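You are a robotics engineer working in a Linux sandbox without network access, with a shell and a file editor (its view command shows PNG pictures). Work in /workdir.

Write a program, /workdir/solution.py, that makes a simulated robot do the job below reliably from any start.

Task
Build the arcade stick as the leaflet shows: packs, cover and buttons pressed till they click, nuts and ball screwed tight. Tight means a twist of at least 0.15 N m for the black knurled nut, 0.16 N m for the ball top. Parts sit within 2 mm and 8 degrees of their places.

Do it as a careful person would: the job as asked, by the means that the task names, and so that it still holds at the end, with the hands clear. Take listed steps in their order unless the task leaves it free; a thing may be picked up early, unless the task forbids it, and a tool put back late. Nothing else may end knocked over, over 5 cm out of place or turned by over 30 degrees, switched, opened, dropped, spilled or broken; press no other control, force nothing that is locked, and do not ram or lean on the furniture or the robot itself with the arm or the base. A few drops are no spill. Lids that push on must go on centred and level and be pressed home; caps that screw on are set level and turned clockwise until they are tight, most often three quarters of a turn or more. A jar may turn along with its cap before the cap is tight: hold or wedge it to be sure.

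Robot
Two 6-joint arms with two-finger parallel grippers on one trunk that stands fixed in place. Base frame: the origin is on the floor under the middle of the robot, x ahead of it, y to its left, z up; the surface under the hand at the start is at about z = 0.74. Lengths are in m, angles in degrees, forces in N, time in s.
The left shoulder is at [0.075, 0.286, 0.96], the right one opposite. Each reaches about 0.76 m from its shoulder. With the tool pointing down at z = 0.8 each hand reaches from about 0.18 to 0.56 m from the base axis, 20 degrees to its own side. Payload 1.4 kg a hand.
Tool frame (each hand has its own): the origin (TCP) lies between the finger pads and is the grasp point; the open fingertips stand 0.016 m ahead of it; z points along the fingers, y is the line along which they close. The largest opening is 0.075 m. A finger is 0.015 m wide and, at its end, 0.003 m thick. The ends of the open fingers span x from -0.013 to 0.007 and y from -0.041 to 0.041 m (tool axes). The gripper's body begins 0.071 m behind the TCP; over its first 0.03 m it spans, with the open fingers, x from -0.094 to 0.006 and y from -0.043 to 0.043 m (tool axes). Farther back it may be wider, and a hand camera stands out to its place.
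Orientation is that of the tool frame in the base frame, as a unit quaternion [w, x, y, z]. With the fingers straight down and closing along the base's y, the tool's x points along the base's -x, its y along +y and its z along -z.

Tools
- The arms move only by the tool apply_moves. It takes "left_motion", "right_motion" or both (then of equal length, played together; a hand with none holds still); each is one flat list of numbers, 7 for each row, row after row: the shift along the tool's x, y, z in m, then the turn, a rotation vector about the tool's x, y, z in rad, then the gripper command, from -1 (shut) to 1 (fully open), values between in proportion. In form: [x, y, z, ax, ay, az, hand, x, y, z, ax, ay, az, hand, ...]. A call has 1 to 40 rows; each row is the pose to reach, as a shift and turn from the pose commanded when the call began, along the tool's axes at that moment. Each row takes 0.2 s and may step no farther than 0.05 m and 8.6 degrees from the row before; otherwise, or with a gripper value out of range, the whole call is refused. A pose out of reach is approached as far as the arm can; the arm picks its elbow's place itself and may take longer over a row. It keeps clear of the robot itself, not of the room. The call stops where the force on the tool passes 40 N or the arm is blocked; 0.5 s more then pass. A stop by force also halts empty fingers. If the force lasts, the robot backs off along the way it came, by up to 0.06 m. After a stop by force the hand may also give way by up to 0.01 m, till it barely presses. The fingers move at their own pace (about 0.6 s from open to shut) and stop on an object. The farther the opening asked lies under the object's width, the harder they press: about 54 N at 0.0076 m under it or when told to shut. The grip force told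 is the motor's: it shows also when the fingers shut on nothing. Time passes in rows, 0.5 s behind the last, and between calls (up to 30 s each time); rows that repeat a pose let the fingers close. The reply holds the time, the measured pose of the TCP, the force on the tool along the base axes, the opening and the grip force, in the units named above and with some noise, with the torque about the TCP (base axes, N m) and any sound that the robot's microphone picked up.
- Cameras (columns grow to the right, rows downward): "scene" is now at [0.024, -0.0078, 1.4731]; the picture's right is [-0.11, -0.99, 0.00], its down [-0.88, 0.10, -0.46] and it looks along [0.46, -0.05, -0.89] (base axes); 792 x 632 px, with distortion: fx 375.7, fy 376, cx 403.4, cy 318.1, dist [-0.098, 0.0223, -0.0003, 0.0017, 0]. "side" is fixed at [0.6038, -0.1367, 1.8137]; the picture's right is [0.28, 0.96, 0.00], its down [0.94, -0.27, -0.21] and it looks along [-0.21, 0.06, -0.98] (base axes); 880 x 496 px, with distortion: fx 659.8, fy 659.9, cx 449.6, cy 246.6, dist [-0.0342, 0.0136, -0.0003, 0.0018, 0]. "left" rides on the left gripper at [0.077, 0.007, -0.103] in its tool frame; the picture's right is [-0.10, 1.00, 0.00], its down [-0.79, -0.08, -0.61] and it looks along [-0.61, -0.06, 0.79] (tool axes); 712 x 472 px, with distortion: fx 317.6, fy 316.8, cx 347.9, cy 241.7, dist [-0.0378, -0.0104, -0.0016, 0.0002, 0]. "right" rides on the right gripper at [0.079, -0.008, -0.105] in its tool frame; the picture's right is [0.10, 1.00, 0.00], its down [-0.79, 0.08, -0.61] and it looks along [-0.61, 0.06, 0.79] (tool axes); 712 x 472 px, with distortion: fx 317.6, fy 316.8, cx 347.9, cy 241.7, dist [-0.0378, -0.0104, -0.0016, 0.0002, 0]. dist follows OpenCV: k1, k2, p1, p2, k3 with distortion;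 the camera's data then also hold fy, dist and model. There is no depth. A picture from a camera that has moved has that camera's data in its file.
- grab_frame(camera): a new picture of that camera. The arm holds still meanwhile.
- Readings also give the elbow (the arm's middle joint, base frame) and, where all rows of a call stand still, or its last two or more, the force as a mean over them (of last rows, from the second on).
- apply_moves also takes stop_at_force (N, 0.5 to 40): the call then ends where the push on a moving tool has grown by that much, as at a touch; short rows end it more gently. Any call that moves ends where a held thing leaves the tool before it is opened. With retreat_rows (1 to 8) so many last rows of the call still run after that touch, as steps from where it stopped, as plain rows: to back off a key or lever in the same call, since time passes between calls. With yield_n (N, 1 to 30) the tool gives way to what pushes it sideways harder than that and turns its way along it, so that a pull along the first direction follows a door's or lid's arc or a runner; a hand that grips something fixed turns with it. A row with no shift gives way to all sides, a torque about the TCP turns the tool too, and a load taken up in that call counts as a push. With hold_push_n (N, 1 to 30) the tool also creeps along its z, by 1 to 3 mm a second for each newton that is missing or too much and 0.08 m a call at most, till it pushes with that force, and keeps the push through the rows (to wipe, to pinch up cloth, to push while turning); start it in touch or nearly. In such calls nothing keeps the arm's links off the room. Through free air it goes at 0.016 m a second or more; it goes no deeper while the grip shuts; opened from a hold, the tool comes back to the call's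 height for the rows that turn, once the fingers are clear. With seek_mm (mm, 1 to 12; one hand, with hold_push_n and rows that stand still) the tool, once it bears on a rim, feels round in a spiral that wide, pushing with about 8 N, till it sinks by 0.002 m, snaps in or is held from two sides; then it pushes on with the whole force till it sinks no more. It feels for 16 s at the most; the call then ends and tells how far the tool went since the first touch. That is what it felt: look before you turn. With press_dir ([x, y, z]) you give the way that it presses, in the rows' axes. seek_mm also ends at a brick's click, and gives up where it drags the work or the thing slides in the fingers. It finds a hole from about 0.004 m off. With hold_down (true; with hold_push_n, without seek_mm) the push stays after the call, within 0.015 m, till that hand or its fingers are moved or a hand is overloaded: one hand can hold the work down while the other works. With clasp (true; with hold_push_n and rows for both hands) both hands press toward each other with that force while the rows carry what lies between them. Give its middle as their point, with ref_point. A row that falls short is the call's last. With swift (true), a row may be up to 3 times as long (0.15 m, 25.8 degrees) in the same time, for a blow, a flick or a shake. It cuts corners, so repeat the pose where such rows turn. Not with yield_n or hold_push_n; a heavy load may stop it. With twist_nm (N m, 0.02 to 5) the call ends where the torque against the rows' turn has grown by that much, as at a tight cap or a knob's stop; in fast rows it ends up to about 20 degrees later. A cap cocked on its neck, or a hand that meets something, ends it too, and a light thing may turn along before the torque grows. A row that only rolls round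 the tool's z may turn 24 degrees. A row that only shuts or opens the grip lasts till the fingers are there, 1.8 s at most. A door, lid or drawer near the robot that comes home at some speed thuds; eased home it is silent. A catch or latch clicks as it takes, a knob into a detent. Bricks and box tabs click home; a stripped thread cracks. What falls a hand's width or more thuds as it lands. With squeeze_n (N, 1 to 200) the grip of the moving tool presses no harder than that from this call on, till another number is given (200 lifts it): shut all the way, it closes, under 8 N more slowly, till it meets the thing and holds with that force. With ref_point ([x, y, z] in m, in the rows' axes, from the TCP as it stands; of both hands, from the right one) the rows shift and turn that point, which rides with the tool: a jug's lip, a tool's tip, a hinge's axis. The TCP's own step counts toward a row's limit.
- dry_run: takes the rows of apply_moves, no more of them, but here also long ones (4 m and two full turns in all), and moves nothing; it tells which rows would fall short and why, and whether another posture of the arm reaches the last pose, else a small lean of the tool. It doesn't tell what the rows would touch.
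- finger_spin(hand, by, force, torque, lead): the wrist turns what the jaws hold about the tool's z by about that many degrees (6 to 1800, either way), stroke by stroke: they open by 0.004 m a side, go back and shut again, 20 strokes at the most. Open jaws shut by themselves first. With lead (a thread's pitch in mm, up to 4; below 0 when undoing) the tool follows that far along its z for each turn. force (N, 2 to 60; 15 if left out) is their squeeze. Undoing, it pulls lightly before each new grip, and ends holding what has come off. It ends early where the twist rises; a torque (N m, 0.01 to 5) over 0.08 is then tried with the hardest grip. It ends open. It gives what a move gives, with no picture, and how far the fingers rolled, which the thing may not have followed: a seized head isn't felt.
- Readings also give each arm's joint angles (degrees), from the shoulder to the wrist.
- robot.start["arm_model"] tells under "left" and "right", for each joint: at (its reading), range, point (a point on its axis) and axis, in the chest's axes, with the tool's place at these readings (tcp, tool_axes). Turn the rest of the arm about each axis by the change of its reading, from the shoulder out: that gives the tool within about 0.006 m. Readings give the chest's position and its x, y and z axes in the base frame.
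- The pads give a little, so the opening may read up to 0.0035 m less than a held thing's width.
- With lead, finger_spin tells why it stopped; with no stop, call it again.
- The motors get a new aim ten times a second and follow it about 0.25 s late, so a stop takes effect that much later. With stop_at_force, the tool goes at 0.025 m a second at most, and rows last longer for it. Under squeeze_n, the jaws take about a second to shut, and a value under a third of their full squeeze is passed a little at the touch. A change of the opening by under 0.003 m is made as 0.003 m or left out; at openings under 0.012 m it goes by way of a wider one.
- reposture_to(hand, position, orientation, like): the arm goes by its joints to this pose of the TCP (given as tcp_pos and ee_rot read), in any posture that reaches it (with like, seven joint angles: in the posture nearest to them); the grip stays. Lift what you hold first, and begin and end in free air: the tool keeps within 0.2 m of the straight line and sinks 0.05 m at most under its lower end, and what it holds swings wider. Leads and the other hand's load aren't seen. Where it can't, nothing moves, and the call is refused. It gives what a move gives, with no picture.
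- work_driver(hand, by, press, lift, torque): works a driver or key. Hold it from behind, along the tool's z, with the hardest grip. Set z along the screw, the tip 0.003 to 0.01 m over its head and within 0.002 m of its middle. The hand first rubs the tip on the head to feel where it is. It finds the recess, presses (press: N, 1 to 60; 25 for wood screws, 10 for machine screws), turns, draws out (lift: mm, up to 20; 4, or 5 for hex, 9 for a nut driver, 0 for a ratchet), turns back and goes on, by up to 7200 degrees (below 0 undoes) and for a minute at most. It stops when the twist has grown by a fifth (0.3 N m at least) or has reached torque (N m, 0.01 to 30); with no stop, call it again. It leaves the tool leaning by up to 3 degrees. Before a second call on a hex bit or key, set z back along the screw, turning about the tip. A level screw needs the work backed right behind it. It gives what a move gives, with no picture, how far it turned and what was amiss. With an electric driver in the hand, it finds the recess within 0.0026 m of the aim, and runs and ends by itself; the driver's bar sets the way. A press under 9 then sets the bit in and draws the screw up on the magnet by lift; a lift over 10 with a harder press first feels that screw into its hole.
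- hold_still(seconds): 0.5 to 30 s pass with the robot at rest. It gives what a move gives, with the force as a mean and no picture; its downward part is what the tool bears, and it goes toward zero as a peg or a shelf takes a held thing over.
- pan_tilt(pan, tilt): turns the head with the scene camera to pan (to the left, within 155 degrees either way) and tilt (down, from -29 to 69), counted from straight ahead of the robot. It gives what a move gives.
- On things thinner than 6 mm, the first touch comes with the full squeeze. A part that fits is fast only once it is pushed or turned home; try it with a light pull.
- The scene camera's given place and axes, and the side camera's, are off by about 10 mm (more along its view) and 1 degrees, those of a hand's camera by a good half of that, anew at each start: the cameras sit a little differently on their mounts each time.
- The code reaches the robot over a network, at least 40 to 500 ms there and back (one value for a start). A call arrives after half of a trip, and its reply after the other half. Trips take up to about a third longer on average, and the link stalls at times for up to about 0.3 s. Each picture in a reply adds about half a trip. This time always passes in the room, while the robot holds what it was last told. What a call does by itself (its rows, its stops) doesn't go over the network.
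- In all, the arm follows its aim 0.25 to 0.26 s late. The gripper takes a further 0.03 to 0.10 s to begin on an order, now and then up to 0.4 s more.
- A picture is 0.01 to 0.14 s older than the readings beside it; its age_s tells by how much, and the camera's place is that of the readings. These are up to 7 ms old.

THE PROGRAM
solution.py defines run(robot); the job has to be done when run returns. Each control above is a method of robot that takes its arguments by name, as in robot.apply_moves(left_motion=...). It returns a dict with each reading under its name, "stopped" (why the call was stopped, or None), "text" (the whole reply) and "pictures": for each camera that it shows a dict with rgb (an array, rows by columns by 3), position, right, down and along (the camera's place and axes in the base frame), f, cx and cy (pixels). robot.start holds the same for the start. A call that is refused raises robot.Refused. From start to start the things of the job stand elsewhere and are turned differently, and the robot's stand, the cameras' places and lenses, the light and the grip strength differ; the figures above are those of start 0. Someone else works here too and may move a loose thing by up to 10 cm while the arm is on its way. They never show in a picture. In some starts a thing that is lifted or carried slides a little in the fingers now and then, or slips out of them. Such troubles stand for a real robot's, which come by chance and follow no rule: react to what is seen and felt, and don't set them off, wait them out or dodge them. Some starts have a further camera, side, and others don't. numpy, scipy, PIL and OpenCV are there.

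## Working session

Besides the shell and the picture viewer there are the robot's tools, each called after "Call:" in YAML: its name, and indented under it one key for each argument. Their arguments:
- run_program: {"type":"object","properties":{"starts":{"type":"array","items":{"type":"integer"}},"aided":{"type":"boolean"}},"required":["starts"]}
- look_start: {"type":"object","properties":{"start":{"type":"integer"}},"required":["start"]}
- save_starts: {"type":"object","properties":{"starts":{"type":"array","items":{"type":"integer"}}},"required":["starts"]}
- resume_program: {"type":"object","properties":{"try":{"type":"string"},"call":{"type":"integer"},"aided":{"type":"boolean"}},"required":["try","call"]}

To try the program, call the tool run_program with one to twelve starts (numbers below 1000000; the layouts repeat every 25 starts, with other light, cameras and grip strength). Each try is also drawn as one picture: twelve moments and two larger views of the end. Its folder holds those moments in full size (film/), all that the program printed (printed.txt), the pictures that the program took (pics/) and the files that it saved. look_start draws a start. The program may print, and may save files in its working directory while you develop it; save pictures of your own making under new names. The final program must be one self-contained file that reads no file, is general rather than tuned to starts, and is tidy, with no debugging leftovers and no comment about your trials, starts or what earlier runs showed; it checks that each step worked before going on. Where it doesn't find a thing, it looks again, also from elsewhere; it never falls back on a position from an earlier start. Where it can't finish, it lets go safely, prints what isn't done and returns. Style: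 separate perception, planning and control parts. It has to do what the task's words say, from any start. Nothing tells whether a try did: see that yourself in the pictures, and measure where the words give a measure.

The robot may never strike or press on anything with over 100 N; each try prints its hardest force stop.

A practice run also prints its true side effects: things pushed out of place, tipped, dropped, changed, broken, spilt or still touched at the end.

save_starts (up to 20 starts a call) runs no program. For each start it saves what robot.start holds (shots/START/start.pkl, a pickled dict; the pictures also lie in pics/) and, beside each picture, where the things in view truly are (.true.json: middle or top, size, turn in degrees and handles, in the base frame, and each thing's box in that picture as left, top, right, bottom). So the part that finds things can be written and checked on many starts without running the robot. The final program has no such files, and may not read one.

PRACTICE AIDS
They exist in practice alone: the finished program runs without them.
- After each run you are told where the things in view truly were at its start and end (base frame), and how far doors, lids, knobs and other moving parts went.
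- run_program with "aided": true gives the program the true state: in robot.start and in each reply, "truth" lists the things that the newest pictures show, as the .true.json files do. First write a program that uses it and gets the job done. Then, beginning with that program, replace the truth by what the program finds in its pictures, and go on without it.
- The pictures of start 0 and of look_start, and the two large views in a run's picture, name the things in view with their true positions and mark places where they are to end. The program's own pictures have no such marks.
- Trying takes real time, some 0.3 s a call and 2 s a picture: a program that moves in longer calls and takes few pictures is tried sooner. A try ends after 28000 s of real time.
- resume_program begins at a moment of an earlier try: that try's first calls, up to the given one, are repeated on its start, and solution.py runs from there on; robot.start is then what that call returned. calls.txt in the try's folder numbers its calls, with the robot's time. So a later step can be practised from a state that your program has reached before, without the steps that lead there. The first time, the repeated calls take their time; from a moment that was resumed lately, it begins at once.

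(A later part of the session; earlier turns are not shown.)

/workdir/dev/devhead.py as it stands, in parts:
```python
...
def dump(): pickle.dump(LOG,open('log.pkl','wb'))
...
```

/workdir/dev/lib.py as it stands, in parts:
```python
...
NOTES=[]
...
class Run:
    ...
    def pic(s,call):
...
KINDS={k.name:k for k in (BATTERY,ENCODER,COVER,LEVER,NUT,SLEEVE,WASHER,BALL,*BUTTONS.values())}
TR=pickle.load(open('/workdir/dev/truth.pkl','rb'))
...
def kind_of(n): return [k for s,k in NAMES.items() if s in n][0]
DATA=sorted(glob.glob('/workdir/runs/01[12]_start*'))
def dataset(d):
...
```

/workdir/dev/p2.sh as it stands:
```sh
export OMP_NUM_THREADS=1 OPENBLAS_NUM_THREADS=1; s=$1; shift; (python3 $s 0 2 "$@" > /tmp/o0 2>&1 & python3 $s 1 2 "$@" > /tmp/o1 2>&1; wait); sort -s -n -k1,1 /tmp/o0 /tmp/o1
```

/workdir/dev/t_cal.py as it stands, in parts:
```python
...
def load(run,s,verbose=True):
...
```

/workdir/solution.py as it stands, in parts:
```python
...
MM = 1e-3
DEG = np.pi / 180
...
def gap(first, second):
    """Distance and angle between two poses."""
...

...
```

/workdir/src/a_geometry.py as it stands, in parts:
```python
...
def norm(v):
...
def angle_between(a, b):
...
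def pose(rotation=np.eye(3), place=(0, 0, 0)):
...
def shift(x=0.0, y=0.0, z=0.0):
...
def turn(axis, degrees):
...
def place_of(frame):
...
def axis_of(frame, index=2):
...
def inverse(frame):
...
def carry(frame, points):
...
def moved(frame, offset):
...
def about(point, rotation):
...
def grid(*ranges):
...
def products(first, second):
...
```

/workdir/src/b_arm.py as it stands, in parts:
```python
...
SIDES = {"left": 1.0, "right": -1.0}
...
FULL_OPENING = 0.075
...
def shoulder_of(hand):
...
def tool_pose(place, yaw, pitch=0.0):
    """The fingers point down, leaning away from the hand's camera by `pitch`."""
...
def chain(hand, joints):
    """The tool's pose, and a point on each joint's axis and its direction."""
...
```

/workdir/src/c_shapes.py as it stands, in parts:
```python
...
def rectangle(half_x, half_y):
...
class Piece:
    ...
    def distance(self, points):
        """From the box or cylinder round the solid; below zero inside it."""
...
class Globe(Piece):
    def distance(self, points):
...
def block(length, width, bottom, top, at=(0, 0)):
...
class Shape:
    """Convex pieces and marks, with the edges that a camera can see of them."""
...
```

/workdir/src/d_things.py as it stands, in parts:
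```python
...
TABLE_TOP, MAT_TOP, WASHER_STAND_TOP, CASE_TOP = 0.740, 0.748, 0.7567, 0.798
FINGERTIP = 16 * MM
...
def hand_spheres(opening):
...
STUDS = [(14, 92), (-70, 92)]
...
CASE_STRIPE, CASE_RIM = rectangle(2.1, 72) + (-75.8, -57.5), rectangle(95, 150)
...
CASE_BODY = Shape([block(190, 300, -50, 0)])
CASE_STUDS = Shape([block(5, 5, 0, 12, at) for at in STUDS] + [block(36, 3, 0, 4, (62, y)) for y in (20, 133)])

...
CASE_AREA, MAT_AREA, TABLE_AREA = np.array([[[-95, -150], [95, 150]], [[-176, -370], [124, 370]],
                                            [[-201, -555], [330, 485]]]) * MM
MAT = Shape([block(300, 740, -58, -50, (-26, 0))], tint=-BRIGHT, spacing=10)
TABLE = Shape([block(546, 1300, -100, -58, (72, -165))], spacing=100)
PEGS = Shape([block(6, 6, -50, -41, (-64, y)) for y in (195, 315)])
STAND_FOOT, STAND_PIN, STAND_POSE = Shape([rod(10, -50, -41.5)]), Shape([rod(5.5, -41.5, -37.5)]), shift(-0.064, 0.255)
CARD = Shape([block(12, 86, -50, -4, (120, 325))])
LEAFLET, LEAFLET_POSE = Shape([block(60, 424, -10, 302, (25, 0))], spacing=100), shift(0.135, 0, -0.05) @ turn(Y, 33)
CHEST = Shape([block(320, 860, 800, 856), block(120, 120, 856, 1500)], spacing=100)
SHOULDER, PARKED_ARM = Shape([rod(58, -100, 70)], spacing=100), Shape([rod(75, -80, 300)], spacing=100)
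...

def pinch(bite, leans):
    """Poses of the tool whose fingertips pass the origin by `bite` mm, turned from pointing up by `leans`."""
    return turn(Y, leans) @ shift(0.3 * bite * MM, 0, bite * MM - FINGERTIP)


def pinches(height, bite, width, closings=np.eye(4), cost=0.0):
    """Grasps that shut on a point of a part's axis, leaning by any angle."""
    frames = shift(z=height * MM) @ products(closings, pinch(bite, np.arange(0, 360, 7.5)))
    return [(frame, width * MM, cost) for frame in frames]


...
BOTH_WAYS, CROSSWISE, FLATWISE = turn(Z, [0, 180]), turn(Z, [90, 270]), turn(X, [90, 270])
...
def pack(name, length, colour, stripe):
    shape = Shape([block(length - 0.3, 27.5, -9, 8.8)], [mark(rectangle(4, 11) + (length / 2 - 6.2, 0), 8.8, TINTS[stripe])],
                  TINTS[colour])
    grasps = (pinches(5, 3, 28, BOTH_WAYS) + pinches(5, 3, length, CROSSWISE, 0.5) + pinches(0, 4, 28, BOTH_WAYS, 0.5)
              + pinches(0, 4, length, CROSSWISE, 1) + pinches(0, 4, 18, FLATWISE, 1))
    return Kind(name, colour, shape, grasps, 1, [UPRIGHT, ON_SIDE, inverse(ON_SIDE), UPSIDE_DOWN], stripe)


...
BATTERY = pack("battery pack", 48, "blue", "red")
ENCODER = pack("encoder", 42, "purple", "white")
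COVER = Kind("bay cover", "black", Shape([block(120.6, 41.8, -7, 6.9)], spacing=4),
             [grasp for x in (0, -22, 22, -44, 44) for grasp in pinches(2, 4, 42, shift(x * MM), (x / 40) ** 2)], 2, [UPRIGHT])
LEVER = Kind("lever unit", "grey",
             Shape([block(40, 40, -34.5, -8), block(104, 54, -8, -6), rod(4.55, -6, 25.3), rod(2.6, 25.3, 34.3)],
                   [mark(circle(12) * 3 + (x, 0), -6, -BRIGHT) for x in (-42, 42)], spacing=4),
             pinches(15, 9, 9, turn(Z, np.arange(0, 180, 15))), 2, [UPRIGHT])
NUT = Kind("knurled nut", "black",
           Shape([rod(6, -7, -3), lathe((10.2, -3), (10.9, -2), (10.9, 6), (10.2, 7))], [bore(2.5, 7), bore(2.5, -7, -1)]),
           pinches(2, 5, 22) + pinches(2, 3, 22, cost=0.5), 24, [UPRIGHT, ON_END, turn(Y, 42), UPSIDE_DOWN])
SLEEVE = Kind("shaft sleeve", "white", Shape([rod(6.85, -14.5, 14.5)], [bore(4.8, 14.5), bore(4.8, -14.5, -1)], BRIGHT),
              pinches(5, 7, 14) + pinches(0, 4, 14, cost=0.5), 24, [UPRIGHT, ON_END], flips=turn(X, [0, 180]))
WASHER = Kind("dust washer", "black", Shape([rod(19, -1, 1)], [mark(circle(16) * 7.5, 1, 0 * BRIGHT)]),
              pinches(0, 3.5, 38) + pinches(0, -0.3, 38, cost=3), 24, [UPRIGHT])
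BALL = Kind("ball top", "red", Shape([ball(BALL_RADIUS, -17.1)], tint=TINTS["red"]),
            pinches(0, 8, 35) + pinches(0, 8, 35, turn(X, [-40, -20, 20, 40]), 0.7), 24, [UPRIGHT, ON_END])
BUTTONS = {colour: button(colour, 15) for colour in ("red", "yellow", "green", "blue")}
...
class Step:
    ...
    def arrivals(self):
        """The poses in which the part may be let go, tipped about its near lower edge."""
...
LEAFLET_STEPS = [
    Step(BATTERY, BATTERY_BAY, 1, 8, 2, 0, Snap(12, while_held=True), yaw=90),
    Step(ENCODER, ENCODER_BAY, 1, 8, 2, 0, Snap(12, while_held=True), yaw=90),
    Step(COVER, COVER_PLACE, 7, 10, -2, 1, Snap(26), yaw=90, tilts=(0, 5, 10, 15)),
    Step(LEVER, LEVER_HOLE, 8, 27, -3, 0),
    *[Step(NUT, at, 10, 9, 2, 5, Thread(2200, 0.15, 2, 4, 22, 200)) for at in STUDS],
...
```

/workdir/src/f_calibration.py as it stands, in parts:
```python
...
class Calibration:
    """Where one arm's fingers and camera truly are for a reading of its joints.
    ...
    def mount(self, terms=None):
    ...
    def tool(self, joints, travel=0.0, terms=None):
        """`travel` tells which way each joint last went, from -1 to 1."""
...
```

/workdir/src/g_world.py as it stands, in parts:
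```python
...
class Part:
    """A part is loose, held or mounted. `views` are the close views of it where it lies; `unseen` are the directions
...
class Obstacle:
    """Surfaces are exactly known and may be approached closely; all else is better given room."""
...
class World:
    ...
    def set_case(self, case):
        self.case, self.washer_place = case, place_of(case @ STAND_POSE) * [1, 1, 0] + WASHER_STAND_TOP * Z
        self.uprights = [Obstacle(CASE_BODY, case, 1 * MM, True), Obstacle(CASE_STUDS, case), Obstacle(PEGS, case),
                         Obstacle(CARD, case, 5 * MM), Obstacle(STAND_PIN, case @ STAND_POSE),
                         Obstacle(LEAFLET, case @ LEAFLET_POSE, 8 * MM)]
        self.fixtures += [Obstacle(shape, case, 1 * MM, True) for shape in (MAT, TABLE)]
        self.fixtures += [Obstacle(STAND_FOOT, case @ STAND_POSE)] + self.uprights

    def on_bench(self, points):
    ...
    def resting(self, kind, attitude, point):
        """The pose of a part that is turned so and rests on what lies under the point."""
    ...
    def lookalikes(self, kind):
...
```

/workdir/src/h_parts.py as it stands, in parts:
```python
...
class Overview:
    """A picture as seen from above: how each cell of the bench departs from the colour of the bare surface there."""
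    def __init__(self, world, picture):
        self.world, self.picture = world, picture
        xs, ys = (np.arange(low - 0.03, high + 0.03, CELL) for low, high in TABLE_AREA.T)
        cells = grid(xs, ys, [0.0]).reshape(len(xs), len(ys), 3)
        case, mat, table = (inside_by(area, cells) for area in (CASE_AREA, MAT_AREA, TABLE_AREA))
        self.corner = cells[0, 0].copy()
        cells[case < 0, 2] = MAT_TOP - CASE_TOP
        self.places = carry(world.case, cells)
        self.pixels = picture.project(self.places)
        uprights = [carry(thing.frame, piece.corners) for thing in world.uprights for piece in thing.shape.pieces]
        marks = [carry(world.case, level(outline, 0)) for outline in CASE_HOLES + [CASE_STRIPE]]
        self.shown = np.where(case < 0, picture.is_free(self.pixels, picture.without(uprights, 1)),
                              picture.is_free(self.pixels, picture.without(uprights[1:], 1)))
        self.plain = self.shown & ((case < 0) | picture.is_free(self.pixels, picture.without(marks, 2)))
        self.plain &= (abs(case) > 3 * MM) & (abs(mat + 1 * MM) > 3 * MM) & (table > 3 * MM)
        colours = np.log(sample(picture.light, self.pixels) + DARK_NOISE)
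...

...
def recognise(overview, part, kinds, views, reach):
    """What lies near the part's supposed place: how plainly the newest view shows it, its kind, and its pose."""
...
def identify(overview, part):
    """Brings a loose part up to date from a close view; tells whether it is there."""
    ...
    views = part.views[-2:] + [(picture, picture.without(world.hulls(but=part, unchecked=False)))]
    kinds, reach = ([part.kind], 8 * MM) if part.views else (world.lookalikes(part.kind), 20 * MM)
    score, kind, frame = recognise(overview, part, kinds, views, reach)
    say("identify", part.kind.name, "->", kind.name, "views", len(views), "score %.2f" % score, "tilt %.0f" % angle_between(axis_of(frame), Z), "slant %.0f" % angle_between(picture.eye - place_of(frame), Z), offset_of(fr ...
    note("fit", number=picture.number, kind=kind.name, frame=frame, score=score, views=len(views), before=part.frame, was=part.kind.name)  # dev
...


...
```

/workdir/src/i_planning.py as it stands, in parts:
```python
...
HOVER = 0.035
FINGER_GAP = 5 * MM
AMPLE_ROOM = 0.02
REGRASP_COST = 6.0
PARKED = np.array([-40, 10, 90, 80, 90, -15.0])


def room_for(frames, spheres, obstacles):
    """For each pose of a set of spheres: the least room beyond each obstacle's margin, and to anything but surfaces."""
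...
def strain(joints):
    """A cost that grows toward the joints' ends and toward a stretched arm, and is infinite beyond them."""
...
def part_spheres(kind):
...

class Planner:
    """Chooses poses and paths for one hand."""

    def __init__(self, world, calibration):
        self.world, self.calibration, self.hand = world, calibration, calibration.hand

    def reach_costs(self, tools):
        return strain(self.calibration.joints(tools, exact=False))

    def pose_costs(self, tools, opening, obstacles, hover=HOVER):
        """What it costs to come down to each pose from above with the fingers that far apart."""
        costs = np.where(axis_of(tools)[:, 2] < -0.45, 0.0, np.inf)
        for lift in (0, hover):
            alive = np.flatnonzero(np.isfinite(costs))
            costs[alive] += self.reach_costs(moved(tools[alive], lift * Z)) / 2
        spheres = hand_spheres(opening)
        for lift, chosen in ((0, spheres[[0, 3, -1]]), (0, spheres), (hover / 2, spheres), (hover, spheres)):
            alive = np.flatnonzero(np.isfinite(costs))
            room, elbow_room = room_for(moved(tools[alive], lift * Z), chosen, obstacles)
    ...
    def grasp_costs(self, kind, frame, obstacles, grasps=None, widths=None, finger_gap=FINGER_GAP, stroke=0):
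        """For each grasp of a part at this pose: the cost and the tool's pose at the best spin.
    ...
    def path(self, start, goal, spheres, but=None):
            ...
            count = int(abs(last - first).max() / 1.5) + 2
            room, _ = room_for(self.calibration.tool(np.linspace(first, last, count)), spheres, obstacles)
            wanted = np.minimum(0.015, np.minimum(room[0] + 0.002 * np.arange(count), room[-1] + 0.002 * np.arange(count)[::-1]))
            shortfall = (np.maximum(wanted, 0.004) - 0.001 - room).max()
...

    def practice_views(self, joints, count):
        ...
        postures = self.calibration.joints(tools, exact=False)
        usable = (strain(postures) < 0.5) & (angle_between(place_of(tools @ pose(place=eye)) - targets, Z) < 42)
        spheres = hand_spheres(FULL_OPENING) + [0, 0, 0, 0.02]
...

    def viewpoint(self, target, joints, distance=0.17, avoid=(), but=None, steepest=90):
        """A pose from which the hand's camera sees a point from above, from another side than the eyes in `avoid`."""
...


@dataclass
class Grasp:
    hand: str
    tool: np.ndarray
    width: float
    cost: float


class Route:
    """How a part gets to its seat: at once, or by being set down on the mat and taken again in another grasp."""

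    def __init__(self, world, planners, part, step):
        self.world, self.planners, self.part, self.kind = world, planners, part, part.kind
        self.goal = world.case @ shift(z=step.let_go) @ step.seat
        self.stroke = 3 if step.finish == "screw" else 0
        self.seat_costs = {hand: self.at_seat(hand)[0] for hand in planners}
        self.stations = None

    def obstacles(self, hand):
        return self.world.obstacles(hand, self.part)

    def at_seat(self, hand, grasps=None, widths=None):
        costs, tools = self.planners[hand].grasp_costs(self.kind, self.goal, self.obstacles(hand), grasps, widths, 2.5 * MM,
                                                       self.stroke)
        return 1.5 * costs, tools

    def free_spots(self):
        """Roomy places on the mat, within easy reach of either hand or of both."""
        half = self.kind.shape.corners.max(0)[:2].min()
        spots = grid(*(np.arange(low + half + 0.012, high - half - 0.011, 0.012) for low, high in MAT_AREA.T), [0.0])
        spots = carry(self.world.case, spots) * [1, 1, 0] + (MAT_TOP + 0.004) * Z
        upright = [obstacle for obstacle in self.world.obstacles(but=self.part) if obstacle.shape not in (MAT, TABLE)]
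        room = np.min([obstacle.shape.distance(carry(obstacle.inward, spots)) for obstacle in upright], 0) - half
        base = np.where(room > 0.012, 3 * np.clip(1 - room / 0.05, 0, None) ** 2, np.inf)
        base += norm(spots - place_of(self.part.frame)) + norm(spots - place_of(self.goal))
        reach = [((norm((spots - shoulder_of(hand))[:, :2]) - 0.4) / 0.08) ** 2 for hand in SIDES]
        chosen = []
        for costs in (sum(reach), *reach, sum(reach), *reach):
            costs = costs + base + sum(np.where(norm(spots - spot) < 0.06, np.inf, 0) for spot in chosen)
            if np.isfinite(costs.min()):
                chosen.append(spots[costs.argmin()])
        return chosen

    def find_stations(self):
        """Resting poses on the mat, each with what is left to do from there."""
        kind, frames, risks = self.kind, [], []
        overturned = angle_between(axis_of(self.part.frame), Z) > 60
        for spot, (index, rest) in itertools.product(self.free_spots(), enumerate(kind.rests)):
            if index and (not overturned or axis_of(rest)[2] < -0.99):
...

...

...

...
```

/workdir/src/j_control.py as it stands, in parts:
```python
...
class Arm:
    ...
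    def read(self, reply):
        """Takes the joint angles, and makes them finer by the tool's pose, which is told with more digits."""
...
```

```bash
cd /workdir && python3 - <<'E'
def sub(f,a,b,n=1):
    s=open(f).read(); assert s.count(a)>=1,(f,a); open(f,'w').write(s.replace(a,b) if n==0 else s.replace(a,b,n))
P='src/i_planning.py'
sub(P,'''        self.world, self.calibration, self.hand = world, calibration, calibration.hand

    def reach_costs(self, tools):
        return strain(self.calibration.joints(tools, exact=False))
''','''        self.world, self.calibration, self.hand = world, calibration, calibration.hand
        self.trunk = [Obstacle(CHEST, np.eye(4), 15 * MM), Obstacle(SHOULDER, pose(place=shoulder_of(self.hand)), 14 * MM)]

    def trunk_room(self, joints):
        return room_for(chain(self.hand, joints)[0], TRUNK_PROBES, self.trunk)[0]

    def reach_costs(self, tools):
        joints = self.calibration.joints(tools, exact=False)
        costs = strain(joints)
        near = np.flatnonzero(np.isfinite(costs) & (place_of(tools @ shift(z=-0.1))[:, 0] < 0.32))
        room = self.trunk_room(joints[near])
        costs[near] += np.where(room > 0, np.clip(1 - room / 0.01, 0, None) ** 2, np.inf)
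        return costs
''')
sub(P,'''PARKED = np.array([-40, 10, 90, 80, 90, -15.0])
''','''PARKED = np.array([-40, 10, 90, 80, 90, -15.0])
TRUNK_PROBES = np.array([sphere for sphere in hand_spheres(0.06) if sphere[2] < -0.03 or sphere[2] > 0.012])
''')
sub(P,'''            room, _ = room_for(self.calibration.tool(np.linspace(first, last, count)), spheres, obstacles)
''','''            postures = np.linspace(first, last, count)
            room = np.minimum(room_for(self.calibration.tool(postures), spheres, obstacles)[0], self.trunk_room(postures) + 0.01)
''')
sub(P,'''        usable = (strain(postures) < 0.5) &''','''        usable = (self.reach_costs(tools) < 0.5) &''')
s=open(P).read(); i=s.index('    def viewpoint'); j=s.index('class Route')
s=s[:i]+'''    def cheapest_with_room(self, tools, costs, joints, spheres, room, but=None):
        """The poses in reach that leave this much room, cheapest first, and their costs with the way there."""
        costs = costs + self.reach_costs(tools)
        costs += np.nan_to_num(abs(self.calibration.joints(tools, exact=False) - joints).max(1)) / 120
        order = np.argsort(costs)[:min(400, np.isfinite(costs).sum())]
        order = order[room_for(tools[order], spheres, self.world.obstacles(self.hand, but))[0] > room]
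        return tools[order], costs[order]

    def viewpoint(self, target, joints, distance, slant, toward=Z, avoid=(), but=None):
        """A pose from which the hand's camera sees a point at a slant to `toward`, and not as the eyes in `avoid` did."""
        yaw, pitch, ahead, scale = grid(np.arange(0, 360, 15), np.arange(-22.5, 76, 7.5), (9, 17, 25), (1, 1.25, 1.6)).T
        attitudes, eye = tool_pose(np.zeros(3), yaw, pitch), place_of(self.calibration.mount())
        sights = eye + (distance * scale)[:, None] * np.c_[-np.sin(ahead * DEG), 0 * ahead, np.cos(ahead * DEG)]
        tools = moved(attitudes, target - (attitudes[:, :3, :3] @ sights[..., None])[..., 0])
        backs = place_of(tools @ pose(place=eye)) - target
        costs = ((angle_between(backs, toward) - slant) / 15) ** 2 + 3 * (scale - 1) + abs(ahead - 17) / 40
        for other in avoid:
            costs += 6 * np.exp(-(angle_between(backs, other - target) / 35) ** 2)
        tools, costs = self.cheapest_with_room(tools, costs, joints, hand_spheres(FULL_OPENING), 0.012, but)
        if not len(tools):
            return Choice(self.hand, None, np.inf)
        lines = target + (place_of(tools @ pose(place=eye))[:, None] - target) * np.linspace(0.08, 0.9, 14)[:, None]
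        room = room_for(pose(place=lines.reshape(-1, 3)), np.zeros((1, 4)), self.world.obstacles(self.hand, but))[0]
        costs += 8 * np.clip(1 - room.reshape(-1, 14).min(1) / 0.008, 0, 2)
        return Choice(self.hand, tools[costs.argmin()], costs.min())

    def showing_pose(self, in_hand, joints, spheres):
        """A pose, low in front of the robot, in which the underside of a held part faces the other arm."""
        side = SIDES[self.hand]
        x, z, yaw, pitch, roll = grid((0.3, 0.36), (0.87, 0.9), range(0, 360, 15), range(15, 91, 15), range(-90, 181, 45)).T
        tools = tool_pose(np.c_[x, np.full(len(x), 0.03 * side), z], yaw, pitch) @ turn(Z, roll)
        costs = (angle_between(-axis_of(tools @ in_hand), [0, -side, -0.25]) / 15) ** 2 + z / 0.05
        costs[axis_of(tools)[:, 1] * side > 0.1] = np.inf
        tools, costs = self.cheapest_with_room(tools, costs, joints, spheres, 0.015)
        return Choice(self.hand, tools[costs.argmin()], costs.min()) if len(tools) else Choice(self.hand, None, np.inf)

    def pressing_pose(self, part, joints):
        """A pose in which the shut fingertips touch the middle of a part's top."""
        top = place_of(part.frame) + part.kind.shape.corners[:, 2].max() * Z
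        tools = tool_pose(top, *grid(np.arange(0, 360, 15), np.arange(-45, 46, 7.5)).T) @ shift(0, 0, -FINGERTIP)
        costs = self.pose_costs(moved(tools, 4 * MM * Z), 0, self.world.obstacles(self.hand, part), 0.02)
        costs += (angle_between(axis_of(tools), -Z) / 20) ** 2
        costs += np.nan_to_num(abs(self.calibration.joints(tools, exact=False) - joints).max(1)) / 60
        return Choice(self.hand, tools[costs.argmin()], costs.min())

    def turning_costs(self, tools, opening, part):
        room = room_for(tools, hand_spheres(opening), self.world.obstacles(self.hand, part))[0]
        return np.where(room > -1 * MM, self.reach_costs(tools), np.inf)

    def first_stroke(self, tool, part, opening):
        """The poses through which a part can be turned clockwise in the grasp that brought it."""
        tools = about(place_of(part.frame), turn(Z, -np.arange(0, 220, STROKE_STEP))) @ tool
        return tools[:max(2, np.argmin(np.r_[np.isfinite(self.turning_costs(tools, opening, part)), False]))]

    def best_stroke(self, part, thread):
        """The poses of the longest clockwise sweep of the fingers round a mounted part."""
        best, point = Choice(self.hand, None, np.inf), place_of(part.frame) + thread.height * MM * Z
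        for lean in (0, 7.5, -7.5, 15, -15, 22.5, -22.5, 30, -30, 37.5):
            tools = pose(place=point) @ turn(Z, -np.arange(0, 720, STROKE_STEP)) @ pinch(thread.bite, 180 - lean)
            costs = self.turning_costs(tools, thread.width * MM + 2 * STROKE_GAP, part) + self.reach_costs(moved(tools, 0.025 * Z))
            edges = np.flatnonzero(np.diff(np.r_[False, np.isfinite(costs), False])).reshape(-1, 2)
            for start, end in edges[np.diff(edges)[:, 0] > 5]:
                cost = 1000 / (STROKE_STEP * (end - start - 1)) + costs[start:end].mean() / 2 + abs(lean) / 15
                best = min(best, Choice(self.hand, tools[start:end], cost), key=cost_of)
        return best


'''+s[j:]
s=s.replace('''class Planner:
''','''@dataclass
class Choice:
    """A pose or poses for a hand, with the width of what it grips there."""
    hand: str
    tool: np.ndarray
    cost: float
    width: float = 0.0


def cost_of(choice):
    return choice.cost


class Planner:
''').replace('REGRASP_COST = 6.0\n','REGRASP_COST = 6.0\nSTROKE_STEP, STROKE_GAP = 5.0, 7 * MM\n')
i=s.index('class Route')
s=s[:i]+'''class Route:
    """How a part gets to its seat: at once, or by being set down on the mat and taken again in another grasp."""

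    def __init__(self, world, planners, part, step):
        self.world, self.planners, self.part, self.kind, self.step = world, planners, part, part.kind, step
        self.seat_costs, self.stations, self.tables, self.values = {}, None, {}, None

    def obstacles(self, hand):
        return self.world.obstacles(hand, self.part)

    def at_seat(self, hand, grasps=None, widths=None):
        stroke = 3 if isinstance(self.step.fastening, Thread) else 0
        costs, tools = map(np.array, zip(*[
            self.planners[hand].grasp_costs(self.kind, self.world.case @ arrival, self.obstacles(hand), grasps, widths,
                                            RELEASE_GAP, stroke) for arrival in self.step.arrivals()]))
        costs = 1.5 * costs + np.array(self.step.tilts)[:, None] / 3
        best, columns = costs.argmin(0), np.arange(costs.shape[1])
        return costs[best, columns], tools[best, columns]

    def free_spots(self):
        """Roomy places on the mat, within easy reach of either hand or of both."""
        half = self.kind.shape.corners.max(0)[:2].min()
        spots = grid(*(np.arange(low + half + 0.012, high - half - 0.011, 0.012) for low, high in MAT_AREA.T), [0.0])
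        spots = carry(self.world.case, spots) * [1, 1, 0] + (MAT_TOP + 0.004) * Z
        upright = [obstacle for obstacle in self.world.obstacles(but=self.part) if obstacle.shape not in (MAT, TABLE)]
        room = np.min([obstacle.shape.distance(carry(obstacle.inward, spots)) for obstacle in upright], 0) - half
        base = np.where(room > 0.012, 3 * np.clip(1 - room / 0.05, 0, None) ** 2, np.inf)
        base += norm(spots - place_of(self.part.frame)) + norm(spots - place_of(self.world.case @ self.step.seat))
        reach = [((norm((spots - shoulder_of(hand))[:, :2]) - 0.4) / 0.08) ** 2 for hand in SIDES]
        chosen = []
        for costs in (sum(reach), *reach, sum(reach), *reach):
            costs = costs + base + sum(np.where(norm(spots - spot) < 0.06, np.inf, 0) for spot in chosen)
            if np.isfinite(costs.min()):
                chosen.append(spots[costs.argmin()])
        return chosen

    def find_stations(self):
        """Resting poses on the mat, each with what is left to do from there."""
        kind, frames, risks = self.kind, [], []
        overturned = angle_between(axis_of(self.part.frame), Z) > 60
        for spot, (index, rest) in itertools.product(self.free_spots(), enumerate(kind.rests)):
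            up = axis_of(rest)[2]
            if index == 0 or overturned and abs(up) < 0.2:
                yaws = [0] if index == 0 and kind.is_round else np.arange(0, kind.period if index == 0 else 360, 30)
                frames += [self.world.resting(kind, turn(Z, yaw) @ rest, spot) for yaw in yaws]
                risks += [1.5 * bool(index)] * len(yaws)
        frames, risks = np.reshape(frames, (-1, 4, 4)), np.array(risks)
        fits = room_for(frames, part_spheres(kind), self.world.obstacles(but=self.part))[1] > 0.005
        fits &= room_for(moved(frames, 0.01 * Z), part_spheres(kind), self.world.obstacles(but=self.part))[0] > 0.005
        self.stations, risks = frames[fits], risks[fits]
        self.tables = {hand: np.reshape([planner.grasp_costs(kind, frame, self.obstacles(hand))[0] for frame in self.stations],
                                        (-1, len(kind.grasps))) for hand, planner in self.planners.items()}
        self.values = np.full(len(self.stations), np.inf)
        for _ in range(4):
            self.values = REGRASP_COST + risks + np.min([(table + kind.costs + self.costs_to_go(hand)).min(1)
                                                         for hand, table in self.tables.items()], 0)

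    def costs_to_go(self, hand):
        if hand not in self.seat_costs:
            self.seat_costs[hand] = self.at_seat(hand)[0]
        if self.stations is None or not len(self.stations):
            return self.seat_costs[hand]
        return np.minimum(self.seat_costs[hand], (self.tables[hand] + self.values[:, None]).min(0))

    def grasp(self, finger_gap, favoured=None):
        """The best first grasp; one that is like the favoured one is cheaper."""
        picks = {hand: planner.grasp_costs(self.kind, self.part.frame, self.obstacles(hand), finger_gap=finger_gap)
                 for hand, planner in self.planners.items()}
        while True:
            options = [Choice(None, None, np.inf)]
            for hand, (costs, tools) in picks.items():
                if np.isfinite(costs).any():
                    costs = costs + self.kind.costs + self.costs_to_go(hand)
                    if favoured is not None:
                        costs = costs + (1.5 if hand != favoured.hand else np.minimum(gap(tools, favoured.tool)[1] / 20, 1))
                    options.append(Choice(hand, tools[costs.argmin()], costs.min(), self.kind.widths[costs.argmin()]))
            best = min(options, key=cost_of)
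            if best.cost < REGRASP_COST + 1 or self.stations is not None or len(options) == 1:
                return best
            self.find_stations()

    def to_seat(self, hand, grasp, width):
        (cost,), (tool,) = self.at_seat(hand, grasp[None], np.array([width]))
        return Choice(hand, tool, cost)

    def to_station(self, hand, grasp, width):
        if self.stations is None:
            self.find_stations()
        best = Choice(hand, None, np.inf)
        for frame, value in sorted(zip(self.stations, np.minimum(self.values, 100)), key=lambda item: item[1]):
            if value < best.cost:
                (cost,), (tool,) = self.planners[hand].grasp_costs(self.kind, moved(frame, 1.5 * MM * Z), self.obstacles(hand),
                                                                   grasp[None], np.array([width]), RELEASE_GAP)
                best = min(best, Choice(hand, tool, cost + value), key=cost_of)
        return best


'''
s=s.replace('FINGER_GAP = 5 * MM\n','FINGER_GAP, RELEASE_GAP = 5 * MM, 2.5 * MM\n')
open(P,'w').write(s)
E
cat > dev/t_plan.py <<'E'
exec(open('dev/lib.py').read()); exec(open('src/i_planning.py').read())
def truth_world(s,rng):
    T=TR[s]; w=[t for t in T if 'washer' in t['name']][0]['centre']; W=World(); W.set_case(shift(w[0]+.065,w[1]-.255,CASE_TOP))
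    for t in T:
        k=kind_of(t['name']); yaw=t['yaw']+{BATTERY:180,ENCODER:180,LEVER:90}.get(k,0); fr=turn(Z,yaw); c=np.array(t['centre'])
        if t['tilt']>70 or k is BALL: fr=turn(Z,rng.uniform(0,360))@turn(Y,t['tilt'])
        elif t['tilt']>3:
            l=W.on_bench(c); d=np.r_[l[:2]-MAT_AREA[0],MAT_AREA[1]-l[:2]]; out=np.array([-X,-Y,X,Y])[d.argmin()]; fr=turn(np.cross(Z,out),t['tilt'])@fr
        W.parts.append(Part(k,pose(fr[:3,:3],c)))
    return W
if __name__=='__main__':
  for s in (list(range(25)) if len(sys.argv)<4 else list(map(int,sys.argv[3:])))[int(sys.argv[1])::int(sys.argv[2])]:
    rng=np.random.default_rng(s); W=truth_world(s,rng); PL={h:Planner(W,Calibration(h,shift(.078,0,-.104))) for h in SIDES}; t0=time.time(); out=[]
    for p in PL.values(): p.calibration.terms[6:]=0; p.calibration.terms[18]=rng.normal()*.012
    for st in LEAFLET_STEPS:
        ps=[p for p in W.parts if p.kind is st.kind and p.state=='loose']
        if not ps: W.parts.append(Part(st.kind,W.case@st.seat,'mounted')); continue
        p=ps[0]; txt=st.kind.name.split()[-1 if st.kind in (NUT,SLEEVE,WASHER,COVER) else 0][:3]+':'; plain=True
        if min(pl.viewpoint(place_of(p.frame),PARKED,.17,28,but=p).cost for pl in PL.values())>6: txt+='BADVIEW '; plain=False
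        for n in range(6):
            R=Route(W,PL,p,st); g=R.grasp(FINGER_GAP)
            if g.tool is None: txt+='tight '; plain=False; g=R.grasp(RELEASE_GAP)
            if g.tool is None: txt+='NOGRASP(seat %s)'%[round(float(c.min()),1) for c in R.seat_costs.values()]; break
            G=inverse(p.frame)@g.tool; d=seat=R.to_seat(g.hand,G,g.width)
            if seat.cost>REGRASP_COST: d=min(seat,R.to_station(g.hand,G,g.width),key=cost_of)
            if not np.isfinite(d.cost): txt+='NODEST'; plain=False; break
            a,b=angle_between(axis_of(g.tool),-Z),angle_between(axis_of(d.tool),-Z); txt+=f"{g.hand[0].upper()}{a:.0f}>{b:.0f} "; plain&=n==0 and max(a,b)<25
            p.frame=d.tool@inverse(G)
            if d is seat:
                if st.kind is COVER: txt+='off%.0f tilt%.0f '%(G[0,3]/MM,angle_between(axis_of(p.frame),Z)); plain=False
                break
            p.frame=moved(p.frame,-1.5*MM*Z)
        if st.kind is BALL and g.tool is not None:
            c=PL[g.hand].showing_pose(inverse(G),PARKED,hand_spheres(.035)); o=[h for h in SIDES if h!=g.hand][0]; W.raised_hands[g.hand]=c.tool; p.state='held'; fr=c.tool@inverse(G)
            v=PL[o].viewpoint(place_of(fr),PARKED,.2,20,-axis_of(fr)); W.raised_hands.clear(); txt+='show z%.2f %.0f '%(c.tool[2,3],angle_between(place_of(v.tool@shift(.078,0,-.104))-place_of(fr),-axis_of(fr))); plain=False
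        p.frame=W.case@st.seat; p.state='mounted'
        if isinstance(st.fastening,Thread):
            c=min((pl.best_stroke(p,st.fastening) for pl in PL.values()),key=cost_of); txt+='['+c.hand[0]+('%d@%.0f]'%((len(c.tool)-1)*5,angle_between(axis_of(c.tool[0]),-Z)) if c.tool is not None else 'NONE]'); plain&=c.tool is not None and len(c.tool)>40
        if isinstance(st.fastening,Snap) and not st.fastening.while_held:
            c=min((pl.pressing_pose(p,PARKED) for pl in PL.values()),key=cost_of); a=angle_between(axis_of(c.tool),-Z); txt+='p%.0f'%a+('' if np.isfinite(c.cost) else 'NONE'); plain&=a<25 and np.isfinite(c.cost)
        if not plain: out.append(txt)
    print(s,'%.0fs'%(time.time()-t0),' '.join(out),flush=True)
E
bash dev/p2.sh dev/t_plan.py
```

```text
0 13s bat:L18>7 L7>7  cov:R15>15 off4 tilt0 p0 bal:L36>30 L45>45 show z0.87 35 [r235@0]
1 7s bat:L45>45 L0>0  cov:L7>7 off22 tilt0 p0 bal:L0>0 show z0.87 13 [l235@0]
2 5s bat:L28>22 L8>8  cov:L7>7 off0 tilt0 p15 bal:L8>30 show z0.87 16 [l235@0] ora:R30>30 p23 whi:R30>30 p30 red:R9>30 p0 yel:R30>30 p0 gre:R30>52 p15
3 11s bat:tight NOGRASP(seat [inf, inf]) enc:tight NOGRASP(seat [inf, inf]) cov:L22>22 off25 tilt0 p30 nut:L23>23 [l140@30] bal:L15>15 show z0.87 12 [l160@15] yel:R30>2 R47>38 p0
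4 6s bat:L15>15 L15>15  enc:L0>0 R15>15  cov:L15>15 off24 tilt0 p23 nut:L15>15 [l150@23] bal:L15>15 show z0.87 12 [l225@8] yel:R40>45 p0
5 4s cov:L7>7 off-0 tilt0 p0 bal:L40>38 show z0.87 43 [l240@0] red:R47>38 p0
6 8s bat:L23>23 L8>7  cov:L0>0 off-1 tilt0 p0 sle:tight NOGRASP(seat []) bal:L0>0 show z0.90 12 [l235@0] whi:R2>2 R48>37 p0 red:R40>45 p0
7 9s bat:tight NOGRASP(seat [inf, inf]) enc:tight NOGRASP(seat [inf, inf]) cov:L30>31 off-27 tilt10 p38 nut:R38>38 [l110@30] sle:L30>30  bal:L23>23 show z0.87 14 [l145@30] whi:R2>2 R48>38 p30 ora:R30>30 p30 whi:R30>30 p30
8 6s bat:tight NOGRASP(seat [inf, inf]) enc:tight NOGRASP(seat [inf, inf]) cov:L30>33 off49 tilt15 p38 lev:L30>30  nut:L38>38 [l50@30] nut:L15>15 [l150@23] bal:L30>30 show z0.87 24 [l115@38] whi:R30>30 p30 ora:R30>30 p30 whi:R30>30 p30 red:R38>38 p7 yel:R30>30 p7
9 14s cov:L0>0 off-1 tilt0 p0 nut:L27>23 L45>45 [l230@8] bal:L45>45 L45>45 show z0.90 11 [l235@0]
10 9s enc:L0>0 L15>15  cov:L15>15 off-24 tilt0 p0 nut:tight NOGRASP(seat [])[l230@8] bal:L0>0 show z0.87 12 [l235@0] red:R16>5 R48>37 p0
11 5s cov:L0>0 off-1 tilt0 p0 nut:tight NOGRASP(seat [2.4, 0.0])[l225@0] bal:tight L42>42 show z0.87 11 [l235@0]
12 11s bat:L38>38 L15>15  enc:tight NOGRASP(seat [inf, inf]) cov:L15>15 off24 tilt0 p23 nut:L20>30 [l190@15] nut:R13>45 [l230@8] sle:tight NOGRASP(seat [1.6, 2.0]) bal:L8>7 show z0.87 15 [l230@8] blu:R40>45 p0
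13 10s enc:L29>45 L0>0  cov:L7>7 off0 tilt0 p0 bal:L45>45 show z0.90 28 [l235@0] ora:R5>5 R48>37 p0 yel:R30>15 p0
14 7s bat:tight NOGRASP(seat [inf, inf]) enc:tight NOGRASP(seat [inf, inf]) cov:L30>33 off-27 tilt15 p38 nut:L38>38 [l60@30] nut:R15>15 [l150@23] bal:L30>30 show z0.87 16 [l120@38] whi:R30>30 p30 ora:R30>30 p30 whi:R30>30 p30 blu:tight NOGRASP(seat [0.3, inf])p15
15 13s enc:L40>30 L8>8  cov:L7>7 off3 tilt0 p0 bal:L35>30 L52>38 show z0.87 16 [l235@0]
16 6s enc:tight NOGRASP(seat [inf, inf]) cov:L9>15 off-4 tilt0 p0 bal:L0>0 show z0.87 12 [l230@0]
17 10s bat:L30>30 L15>15  enc:L0>0 R7>7  cov:R23>23 off28 tilt0 p7 bal:L7>8 show z0.87 15 [l230@8] blu:R16>5 R48>37 p0
18 8s cov:L7>7 off-0 tilt0 p0 sle:tight NOGRASP(seat [1.6, 2.9]) bal:L0>0 show z0.87 13 [l235@0]
19 6s bat:L45>45 L15>15  enc:tight NOGRASP(seat [inf, inf]) cov:L15>15 off24 tilt0 p23 nut:R10>30 [l180@15] nut:R21>38 [l230@8] bal:L8>8 show z0.87 15 [l230@8] red:R25>60 p0
20 4s cov:L7>7 off0 tilt0 p0 bal:L0>0 show z0.87 13 [l235@0] whi:R40>45 p23
21 5s bat:L29>15 L8>8  cov:L15>15 off2 tilt0 p15 sle:tight NOGRASP(seat []) bal:L8>8 show z0.87 15 [l225@8] red:R49>38 p0
22 6s bat:tight NOGRASP(seat [inf, inf]) enc:tight NOGRASP(seat [inf, inf]) cov:L30>30 off-27 tilt0 p23 nut:L30>30 [l145@23] bal:L15>15 show z0.87 12 [l230@8]
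23 9s bat:L45>45 L0>0  cov:L0>0 off1 tilt0 p0 nut:tight NOGRASP(seat [])[l230@8] sle:tight NOGRASP(seat [1.6, 3.3]) bal:L7>7 show z0.87 15 [l235@0]
24 7s cov:L8>8 off3 tilt0 p0 nut:L17>8 L45>45 [l230@8] bal:L0>0 show z0.87 13 [l235@0] whi:R48>38 p0
```

```bash
cd /workdir && python3 - <<'E'
def sub(f,a,b,n=1):
    s=open(f).read(); assert s.count(a)>=1,(f,a); open(f,'w').write(s.replace(a,b) if n==0 else s.replace(a,b,n))
D='src/d_things.py'
sub(D,'''def pinches(height, bite, width, closings=np.eye(4), cost=0.0):
    """Grasps that shut on a point of a part's axis, leaning by any angle."""
    frames = shift(z=height * MM) @ products(closings, pinch(bite, np.arange(0, 360, 7.5)))
''','''def pinches(height, bite, width, closings=np.eye(4), cost=0.0, leans=ANY_LEAN):
    """Grasps that shut on a point of a part's axis."""
    frames = shift(z=height * MM) @ products(closings, pinch(bite, leans))
''')
sub(D,'''def pinch(bite, leans):''','''ANY_LEAN = np.arange(0, 360, 7.5)
CORNER_FIRST = ANY_LEAN[abs(ANY_LEAN % 90 - 45) < 25]


def pinch(bite, leans):''')
sub(D,'''              + pinches(0, 4, length, CROSSWISE, 1) + pinches(0, 4, 18, FLATWISE, 1))''',
'''              + pinches(0, 4, length, CROSSWISE, 1) + pinches(0, 4, 18, FLATWISE, 1)
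              + pinches(7.5, 1.5, length, CROSSWISE, 1, CORNER_FIRST))''')
sub(D,'''pinches(5, 7, 14) + pinches(0, 4, 14, cost=0.5), 24,''','''pinches(5, 7, 14) + pinches(0, 4, 14, cost=0.5) + pinches(0, 1.5, 14, cost=1, leans=CORNER_FIRST),
              24,''')
sub(D,'''CASE_STUDS = Shape([block(5, 5, 0, 12, at) for at in STUDS] + [block(36, 3, 0, 4, (62, y)) for y in (20, 133)])''',
'''CASE_STUDS = Shape([block(5, 5, 0, 12, at) for at in STUDS])
CASE_RAILS = Shape([block(36, 3, 0, 4, (62, y)) for y in (20, 133)])''')
sub('src/g_world.py','''Obstacle(CASE_STUDS, case), Obstacle(PEGS, case),
                         Obstacle(CARD, case, 5 * MM), Obstacle(STAND_PIN, case @ STAND_POSE),
                         Obstacle(LEAFLET, case @ LEAFLET_POSE, 8 * MM)]''','''Obstacle(CASE_STUDS, case),
                         Obstacle(CASE_RAILS, case, 0.0, True), Obstacle(PEGS, case), Obstacle(CARD, case, 5 * MM),
                         Obstacle(STAND_PIN, case @ STAND_POSE), Obstacle(LEAFLET, case @ LEAFLET_POSE, 8 * MM)]''')
E
cat > dev/t_id.py <<'E'
exec(open('dev/lib.py').read())
OUT=[]
for d in DATA[int(sys.argv[1])::int(sys.argv[2])]:
    r=dataset(d); W=r.W; rng=np.random.default_rng(r.s); prev=None
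    for l in r.L:
        if l['tag']!='target': continue
        k=KINDS[{'nut':'knurled nut','sleeve':'shaft sleeve'}.get(l['kind'],l['kind'])]; c=place_of(l['frame']); dd,kk,t=min(((norm(cc-c),kk,t) for kk,cc,t in r.truth if kk is k),key=lambda x:x[0]); real=dd<.005
        if not real or t['tilt']<4: continue
        p=r.pic(l['number']); NOTES.clear()
        if prev is None or norm(prev[0]-c)>1e-6: prev=(c,Part(k,pose(place=c+np.r_[rng.uniform(-.004,.004,2),0])))
        part=prev[1]; W.parts=[part]; ok=identify(Overview(W,p),part)
        OUT.append(dict(s=r.s,name=t['name'],centre=t['centre'],kind=part.kind.name,frame=inverse(W.case)@part.frame,ok=ok,views=len(part.views),tilt=angle_between(axis_of(part.frame),Z),ttilt=t['tilt'],err=(place_of(part.frame)-c)/MM,score=part.support,call=l['number']))
        o=OUT[-1]
        if not ok or part.kind is not k or len(part.views)>1 and (norm(o['err'])>4 or min(abs(o['tilt']-t['tilt']),abs(180-o['tilt']-t['tilt']))>8): print(r.s,l['number'],k.name,part.kind.name,ok,o['views'],'%.0f/%d'%(o['tilt'],t['tilt']),o['err'],'%.2f'%o['score'])
pickle.dump(OUT,open('dev/id%s.pkl'%sys.argv[1],'wb'))
E
bash dev/p2.sh dev/t_id.py
python3 - <<'E'
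s=open('/workdir/dev/t_plan.py').read()
s=s.replace("        W.parts.append(Part(k,pose(fr[:3,:3],c)))","        for o in IDS:\n            if o['s']==s and o['centre']==t['centre'] and o['ok'] and o['kind']==k.name and not (k is BALL and t['tilt']<50): fr=W.case@o['frame']; c=place_of(fr)\n        W.parts.append(Part(k,pose(fr[:3,:3],c)))").replace("def truth_world","IDS=sum([pickle.load(open('dev/id%d.pkl'%i,'rb')) for i in (0,1)],[])\ndef truth_world")
s=s.replace("if not plain: out.append(txt)","if not plain and (len(sys.argv)>3 or 'NO' in txt or 'tight' in txt or 'BAD' in txt or st.kind in (SLEEVE,BATTERY,ENCODER)): out.append(txt)")
open('/workdir/dev/t_plan.py','w').write(s)
E
bash dev/p2.sh dev/t_plan.py
```

```text
2 34 ball top ball top True 2 0/33 [-1.13  0.72 -0.09] 1.48
7 28 ball top ball top True 2 0/33 [ 0.22  0.24 -1.12] 1.50
9 28 ball top red button True 1 6/180 [-0.01  1.27  2.84] 1.66
9 30 ball top red button True 2 0/180 [0.62 0.84 0.04] 1.06
18 24 shaft sleeve shaft sleeve True 2 90/90 [2.24 3.59 0.68] 0.71
20 47 white button white button False 0 85/85 [18.57 -1.81 -0.15] 1.05
0 14s bat:L18>7 L7>7 
1 7s bat:L45>45 L0>0 
2 5s bat:L27>23 L7>7 
3 8s bat:L28>30  enc:L38>38 
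4 9s bat:L15>15 L15>15  enc:L38>38 
5 5s 
6 8s sle:L8>7 L45>45 
7 6s bat:tight NOGRASP(seat [inf, inf]) enc:L45>45  sle:L30>30 
8 6s bat:tight NOGRASP(seat [inf, inf]) enc:L15>15 R38>38 
9 11s nut:tight NOGRASP(seat [])[l230@8]
10 9s enc:L0>0 L15>15  nut:tight NOGRASP(seat [])[l230@8]
11 5s nut:tight NOGRASP(seat [2.4, 0.0])[l225@0] bal:tight L42>42 show z0.87 11 [l235@0]
12 10s bat:L30>30  enc:L30>30  sle:L22>22 L52>37 
13 9s enc:L31>45 L0>0 
14 7s bat:tight NOGRASP(seat [inf, inf]) enc:L7>7 R38>38  blu:tight NOGRASP(seat [0.3, inf])p15
15 11s enc:L40>30 
16 4s 
17 7s bat:L30>30  enc:L30>30 
18 8s sle:L38>52 
19 6s bat:L45>45 L15>15  enc:L30>30 
20 6s 
21 13s bat:L22>8 L7>7  sle:tight L38>53 
22 5s bat:L52>52 L30>30  enc:L30>30 
23 6s bat:L45>45 L0>0  nut:tight NOGRASP(seat [])[l230@8] sle:L36>52 
24 7s 
```

```bash
cd /workdir && python3 - <<'E'
def sub(f,a,b,n=1):
    s=open(f).read(); assert s.count(a)>=1,(f,a); open(f,'w').write(s.replace(a,b) if n==0 else s.replace(a,b,n))
sub('src/d_things.py','CASE_RAILS = Shape([block(36, 3, 0, 4, (62, y)) for y in (20, 133)])','CASE_RAILS = [rectangle(20, 3) + (62, y) for y in (20, 133)]')
sub('src/g_world.py','''Obstacle(CASE_STUDS, case),
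                         Obstacle(CASE_RAILS, case, 0.0, True), Obstacle(PEGS, case), Obstacle(CARD, case, 5 * MM),
                         Obstacle(STAND_PIN, case @ STAND_POSE), Obstacle(LEAFLET, case @ LEAFLET_POSE, 8 * MM)]''','''Obstacle(CASE_STUDS, case), Obstacle(PEGS, case),
                         Obstacle(CARD, case, 5 * MM), Obstacle(STAND_PIN, case @ STAND_POSE),
                         Obstacle(LEAFLET, case @ LEAFLET_POSE, 8 * MM)]''')
sub('src/h_parts.py','CASE_HOLES + [CASE_STRIPE]','CASE_HOLES + CASE_RAILS + [CASE_STRIPE]')
sub('src/h_parts.py','''    kinds, reach = ([part.kind], 8 * MM) if part.views else (world.lookalikes(part.kind), 20 * MM)
    score, kind, frame = recognise(overview, part, kinds, views, reach)
''','''    score, kind, frame = recognise(overview, part, world.lookalikes(part.kind), views, (8 if part.views else 20) * MM)
''')
E
cat > dev/t_why.py <<'E'
__name__='x'; exec(open('dev/t_plan.py').read())
for s,k in ((9,NUT),(10,NUT),(11,NUT),(23,NUT),(14,BUTTONS['blue']),(11,BALL),(21,SLEEVE)):
    rng=np.random.default_rng(s); W=truth_world(s,rng); PL={h:Planner(W,Calibration(h,shift(.078,0,-.104))) for h in SIDES}
    for p in PL.values(): p.calibration.terms[6:]=0
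    for p in [p for p in W.parts if p.kind is k]:
        near=sorted(((round(norm(place_of(q.frame)-place_of(p.frame))/MM),q.kind.name) for q in W.parts if q is not p))[:2]
        print(s,k.name,place_of(p.frame)/MM,'axis',axis_of(p.frame),'bench',W.on_bench(place_of(p.frame))/MM,near)
        tools=((p.frame@k.spins)[:,None]@k.grasps).reshape(-1,4,4); tools=tools[axis_of(tools)[:,2]<-.45]
        for h,pl in PL.items():
            q=pl.calibration.joints(tools,False); a=np.isfinite(strain(q))&np.isfinite(strain(pl.calibration.joints(moved(tools,HOVER*Z),False))); b=np.isfinite(pl.reach_costs(tools))&np.isfinite(pl.reach_costs(moved(tools,HOVER*Z)))
            room=room_for(tools,hand_spheres(k.widths[0]+.01),W.obstacles(h,p))[0]
            print('   ',h,len(tools),'reach',a.sum(),'trunk',b.sum(),'room',(room>0).sum(),'both',((room>0)&b).sum(),'best room',(room[b].max()/MM).round(1) if b.any() else None,'trunk room',(pl.trunk_room(q[a&(room>0)]).max()/MM).round(1) if (a&(room>0)).any() else None)
E
python3 dev/t_why.py
```

```text
9 knurled nut [234. -97. 755.] axis [0. 0. 1.] bench [-166. -107.  -43.] [(56, 'shaft sleeve'), (99, 'white button')]
    left 816 reach 388 trunk 114 room 411 both 26 best room 4.9 trunk room 12.1
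    right 816 reach 403 trunk 162 room 453 both 45 best room 4.9 trunk room 20.0
9 knurled nut [538.49 265.13 749.  ] axis [ 0.99 -0.1  -0.06] bench [138.49 255.13 -49.  ] [(107, 'lever unit'), (115, 'battery pack')]
    left 464 reach 114 trunk 114 room 0 both 0 best room -1.7 trunk room None
    right 464 reach 8 trunk 8 room 0 both 0 best room -22.5 trunk room None
10 knurled nut [232. -72. 755.] axis [0. 0. 1.] bench [-168.  -32.  -43.] [(85, 'blue button'), (110, 'knurled nut')]
    left 816 reach 409 trunk 127 room 420 both 27 best room 4.9 trunk room 17.6
    right 816 reach 412 trunk 159 room 444 both 39 best room 4.9 trunk room 17.6
10 knurled nut [212.01  36.11 749.2 ] axis [-0.61  0.27  0.74] bench [-187.99   76.11  -48.8 ] [(110, 'knurled nut'), (193, 'shaft sleeve')]
    left 752 reach 224 trunk 30 room 66 both 0 best room -16.5 trunk room -22.1
    right 752 reach 417 trunk 40 room 66 both 0 best room -16.5 trunk room -22.1
11 knurled nut [265.77 115.56 748.97] axis [-0.67 -0.06  0.74] bench [-184.23   55.56  -49.03] [(81, 'knurled nut'), (115, 'shaft sleeve')]
    left 748 reach 227 trunk 73 room 76 both 2 best room 0.6 trunk room 9.5
    right 748 reach 372 trunk 61 room 76 both 3 best room 1.6 trunk room 9.5
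11 knurled nut [280. 195. 755.] axis [0. 0. 1.] bench [-170.  135.  -43.] [(48, 'shaft sleeve'), (81, 'knurled nut')]
    left 816 reach 384 trunk 308 room 462 both 162 best room 4.9 trunk room 20.0
    right 816 reach 193 trunk 107 room 396 both 42 best room 4.9 trunk room 20.0
23 knurled nut [260. 170. 755.] axis [0. 0. 1.] bench [-140.   60.  -43.] [(46, 'white button'), (54, 'knurled nut')]
    left 816 reach 375 trunk 250 room 316 both 55 best room 4.9 trunk room 20.0
    right 816 reach 284 trunk 136 room 271 both 51 best room 4.2 trunk room 20.0
23 knurled nut [217. 202. 750.] axis [-0.72  0.    0.69] bench [-183.   92.  -48.] [(54, 'knurled nut'), (80, 'ball top')]
    left 740 reach 158 trunk 44 room 103 both 0 best room -21.0 trunk room -22.5
    right 740 reach 299 trunk 18 room 28 both 0 best room -29.6 trunk room -24.0
14 blue button [ 688.75 -418.98  758.74] axis [ 0.41 -0.03  0.91] bench [ 138.75 -328.98  -39.26] [(88, 'orange button'), (133, 'green button')]
    left 796 reach 0 trunk 0 room 511 both 0 best room None trunk room None
    right 796 reach 30 trunk 30 room 511 both 2 best room 2.7 trunk room 20.0
11 ball top [687. 333. 757.] axis [0. 0. 1.] bench [237. 273. -41.] [(202, 'lever unit'), (245, 'battery pack')]
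    left 1944 reach 253 trunk 253 room 75 both 0 best room -2.3 trunk room None
    right 1944 reach 0 trunk 0 room 75 both 0 best room None trunk room None
21 shaft sleeve [637.33 208.8  748.41] axis [ 1.    0.03 -0.03] bench [137.33 248.8  -49.59] [(104, 'lever unit'), (135, 'battery pack')]
    left 1296 reach 198 trunk 198 room 0 both 0 best room -2.4 trunk room None
    right 1296 reach 0 trunk 0 room 0 both 0 best room None trunk room None
```

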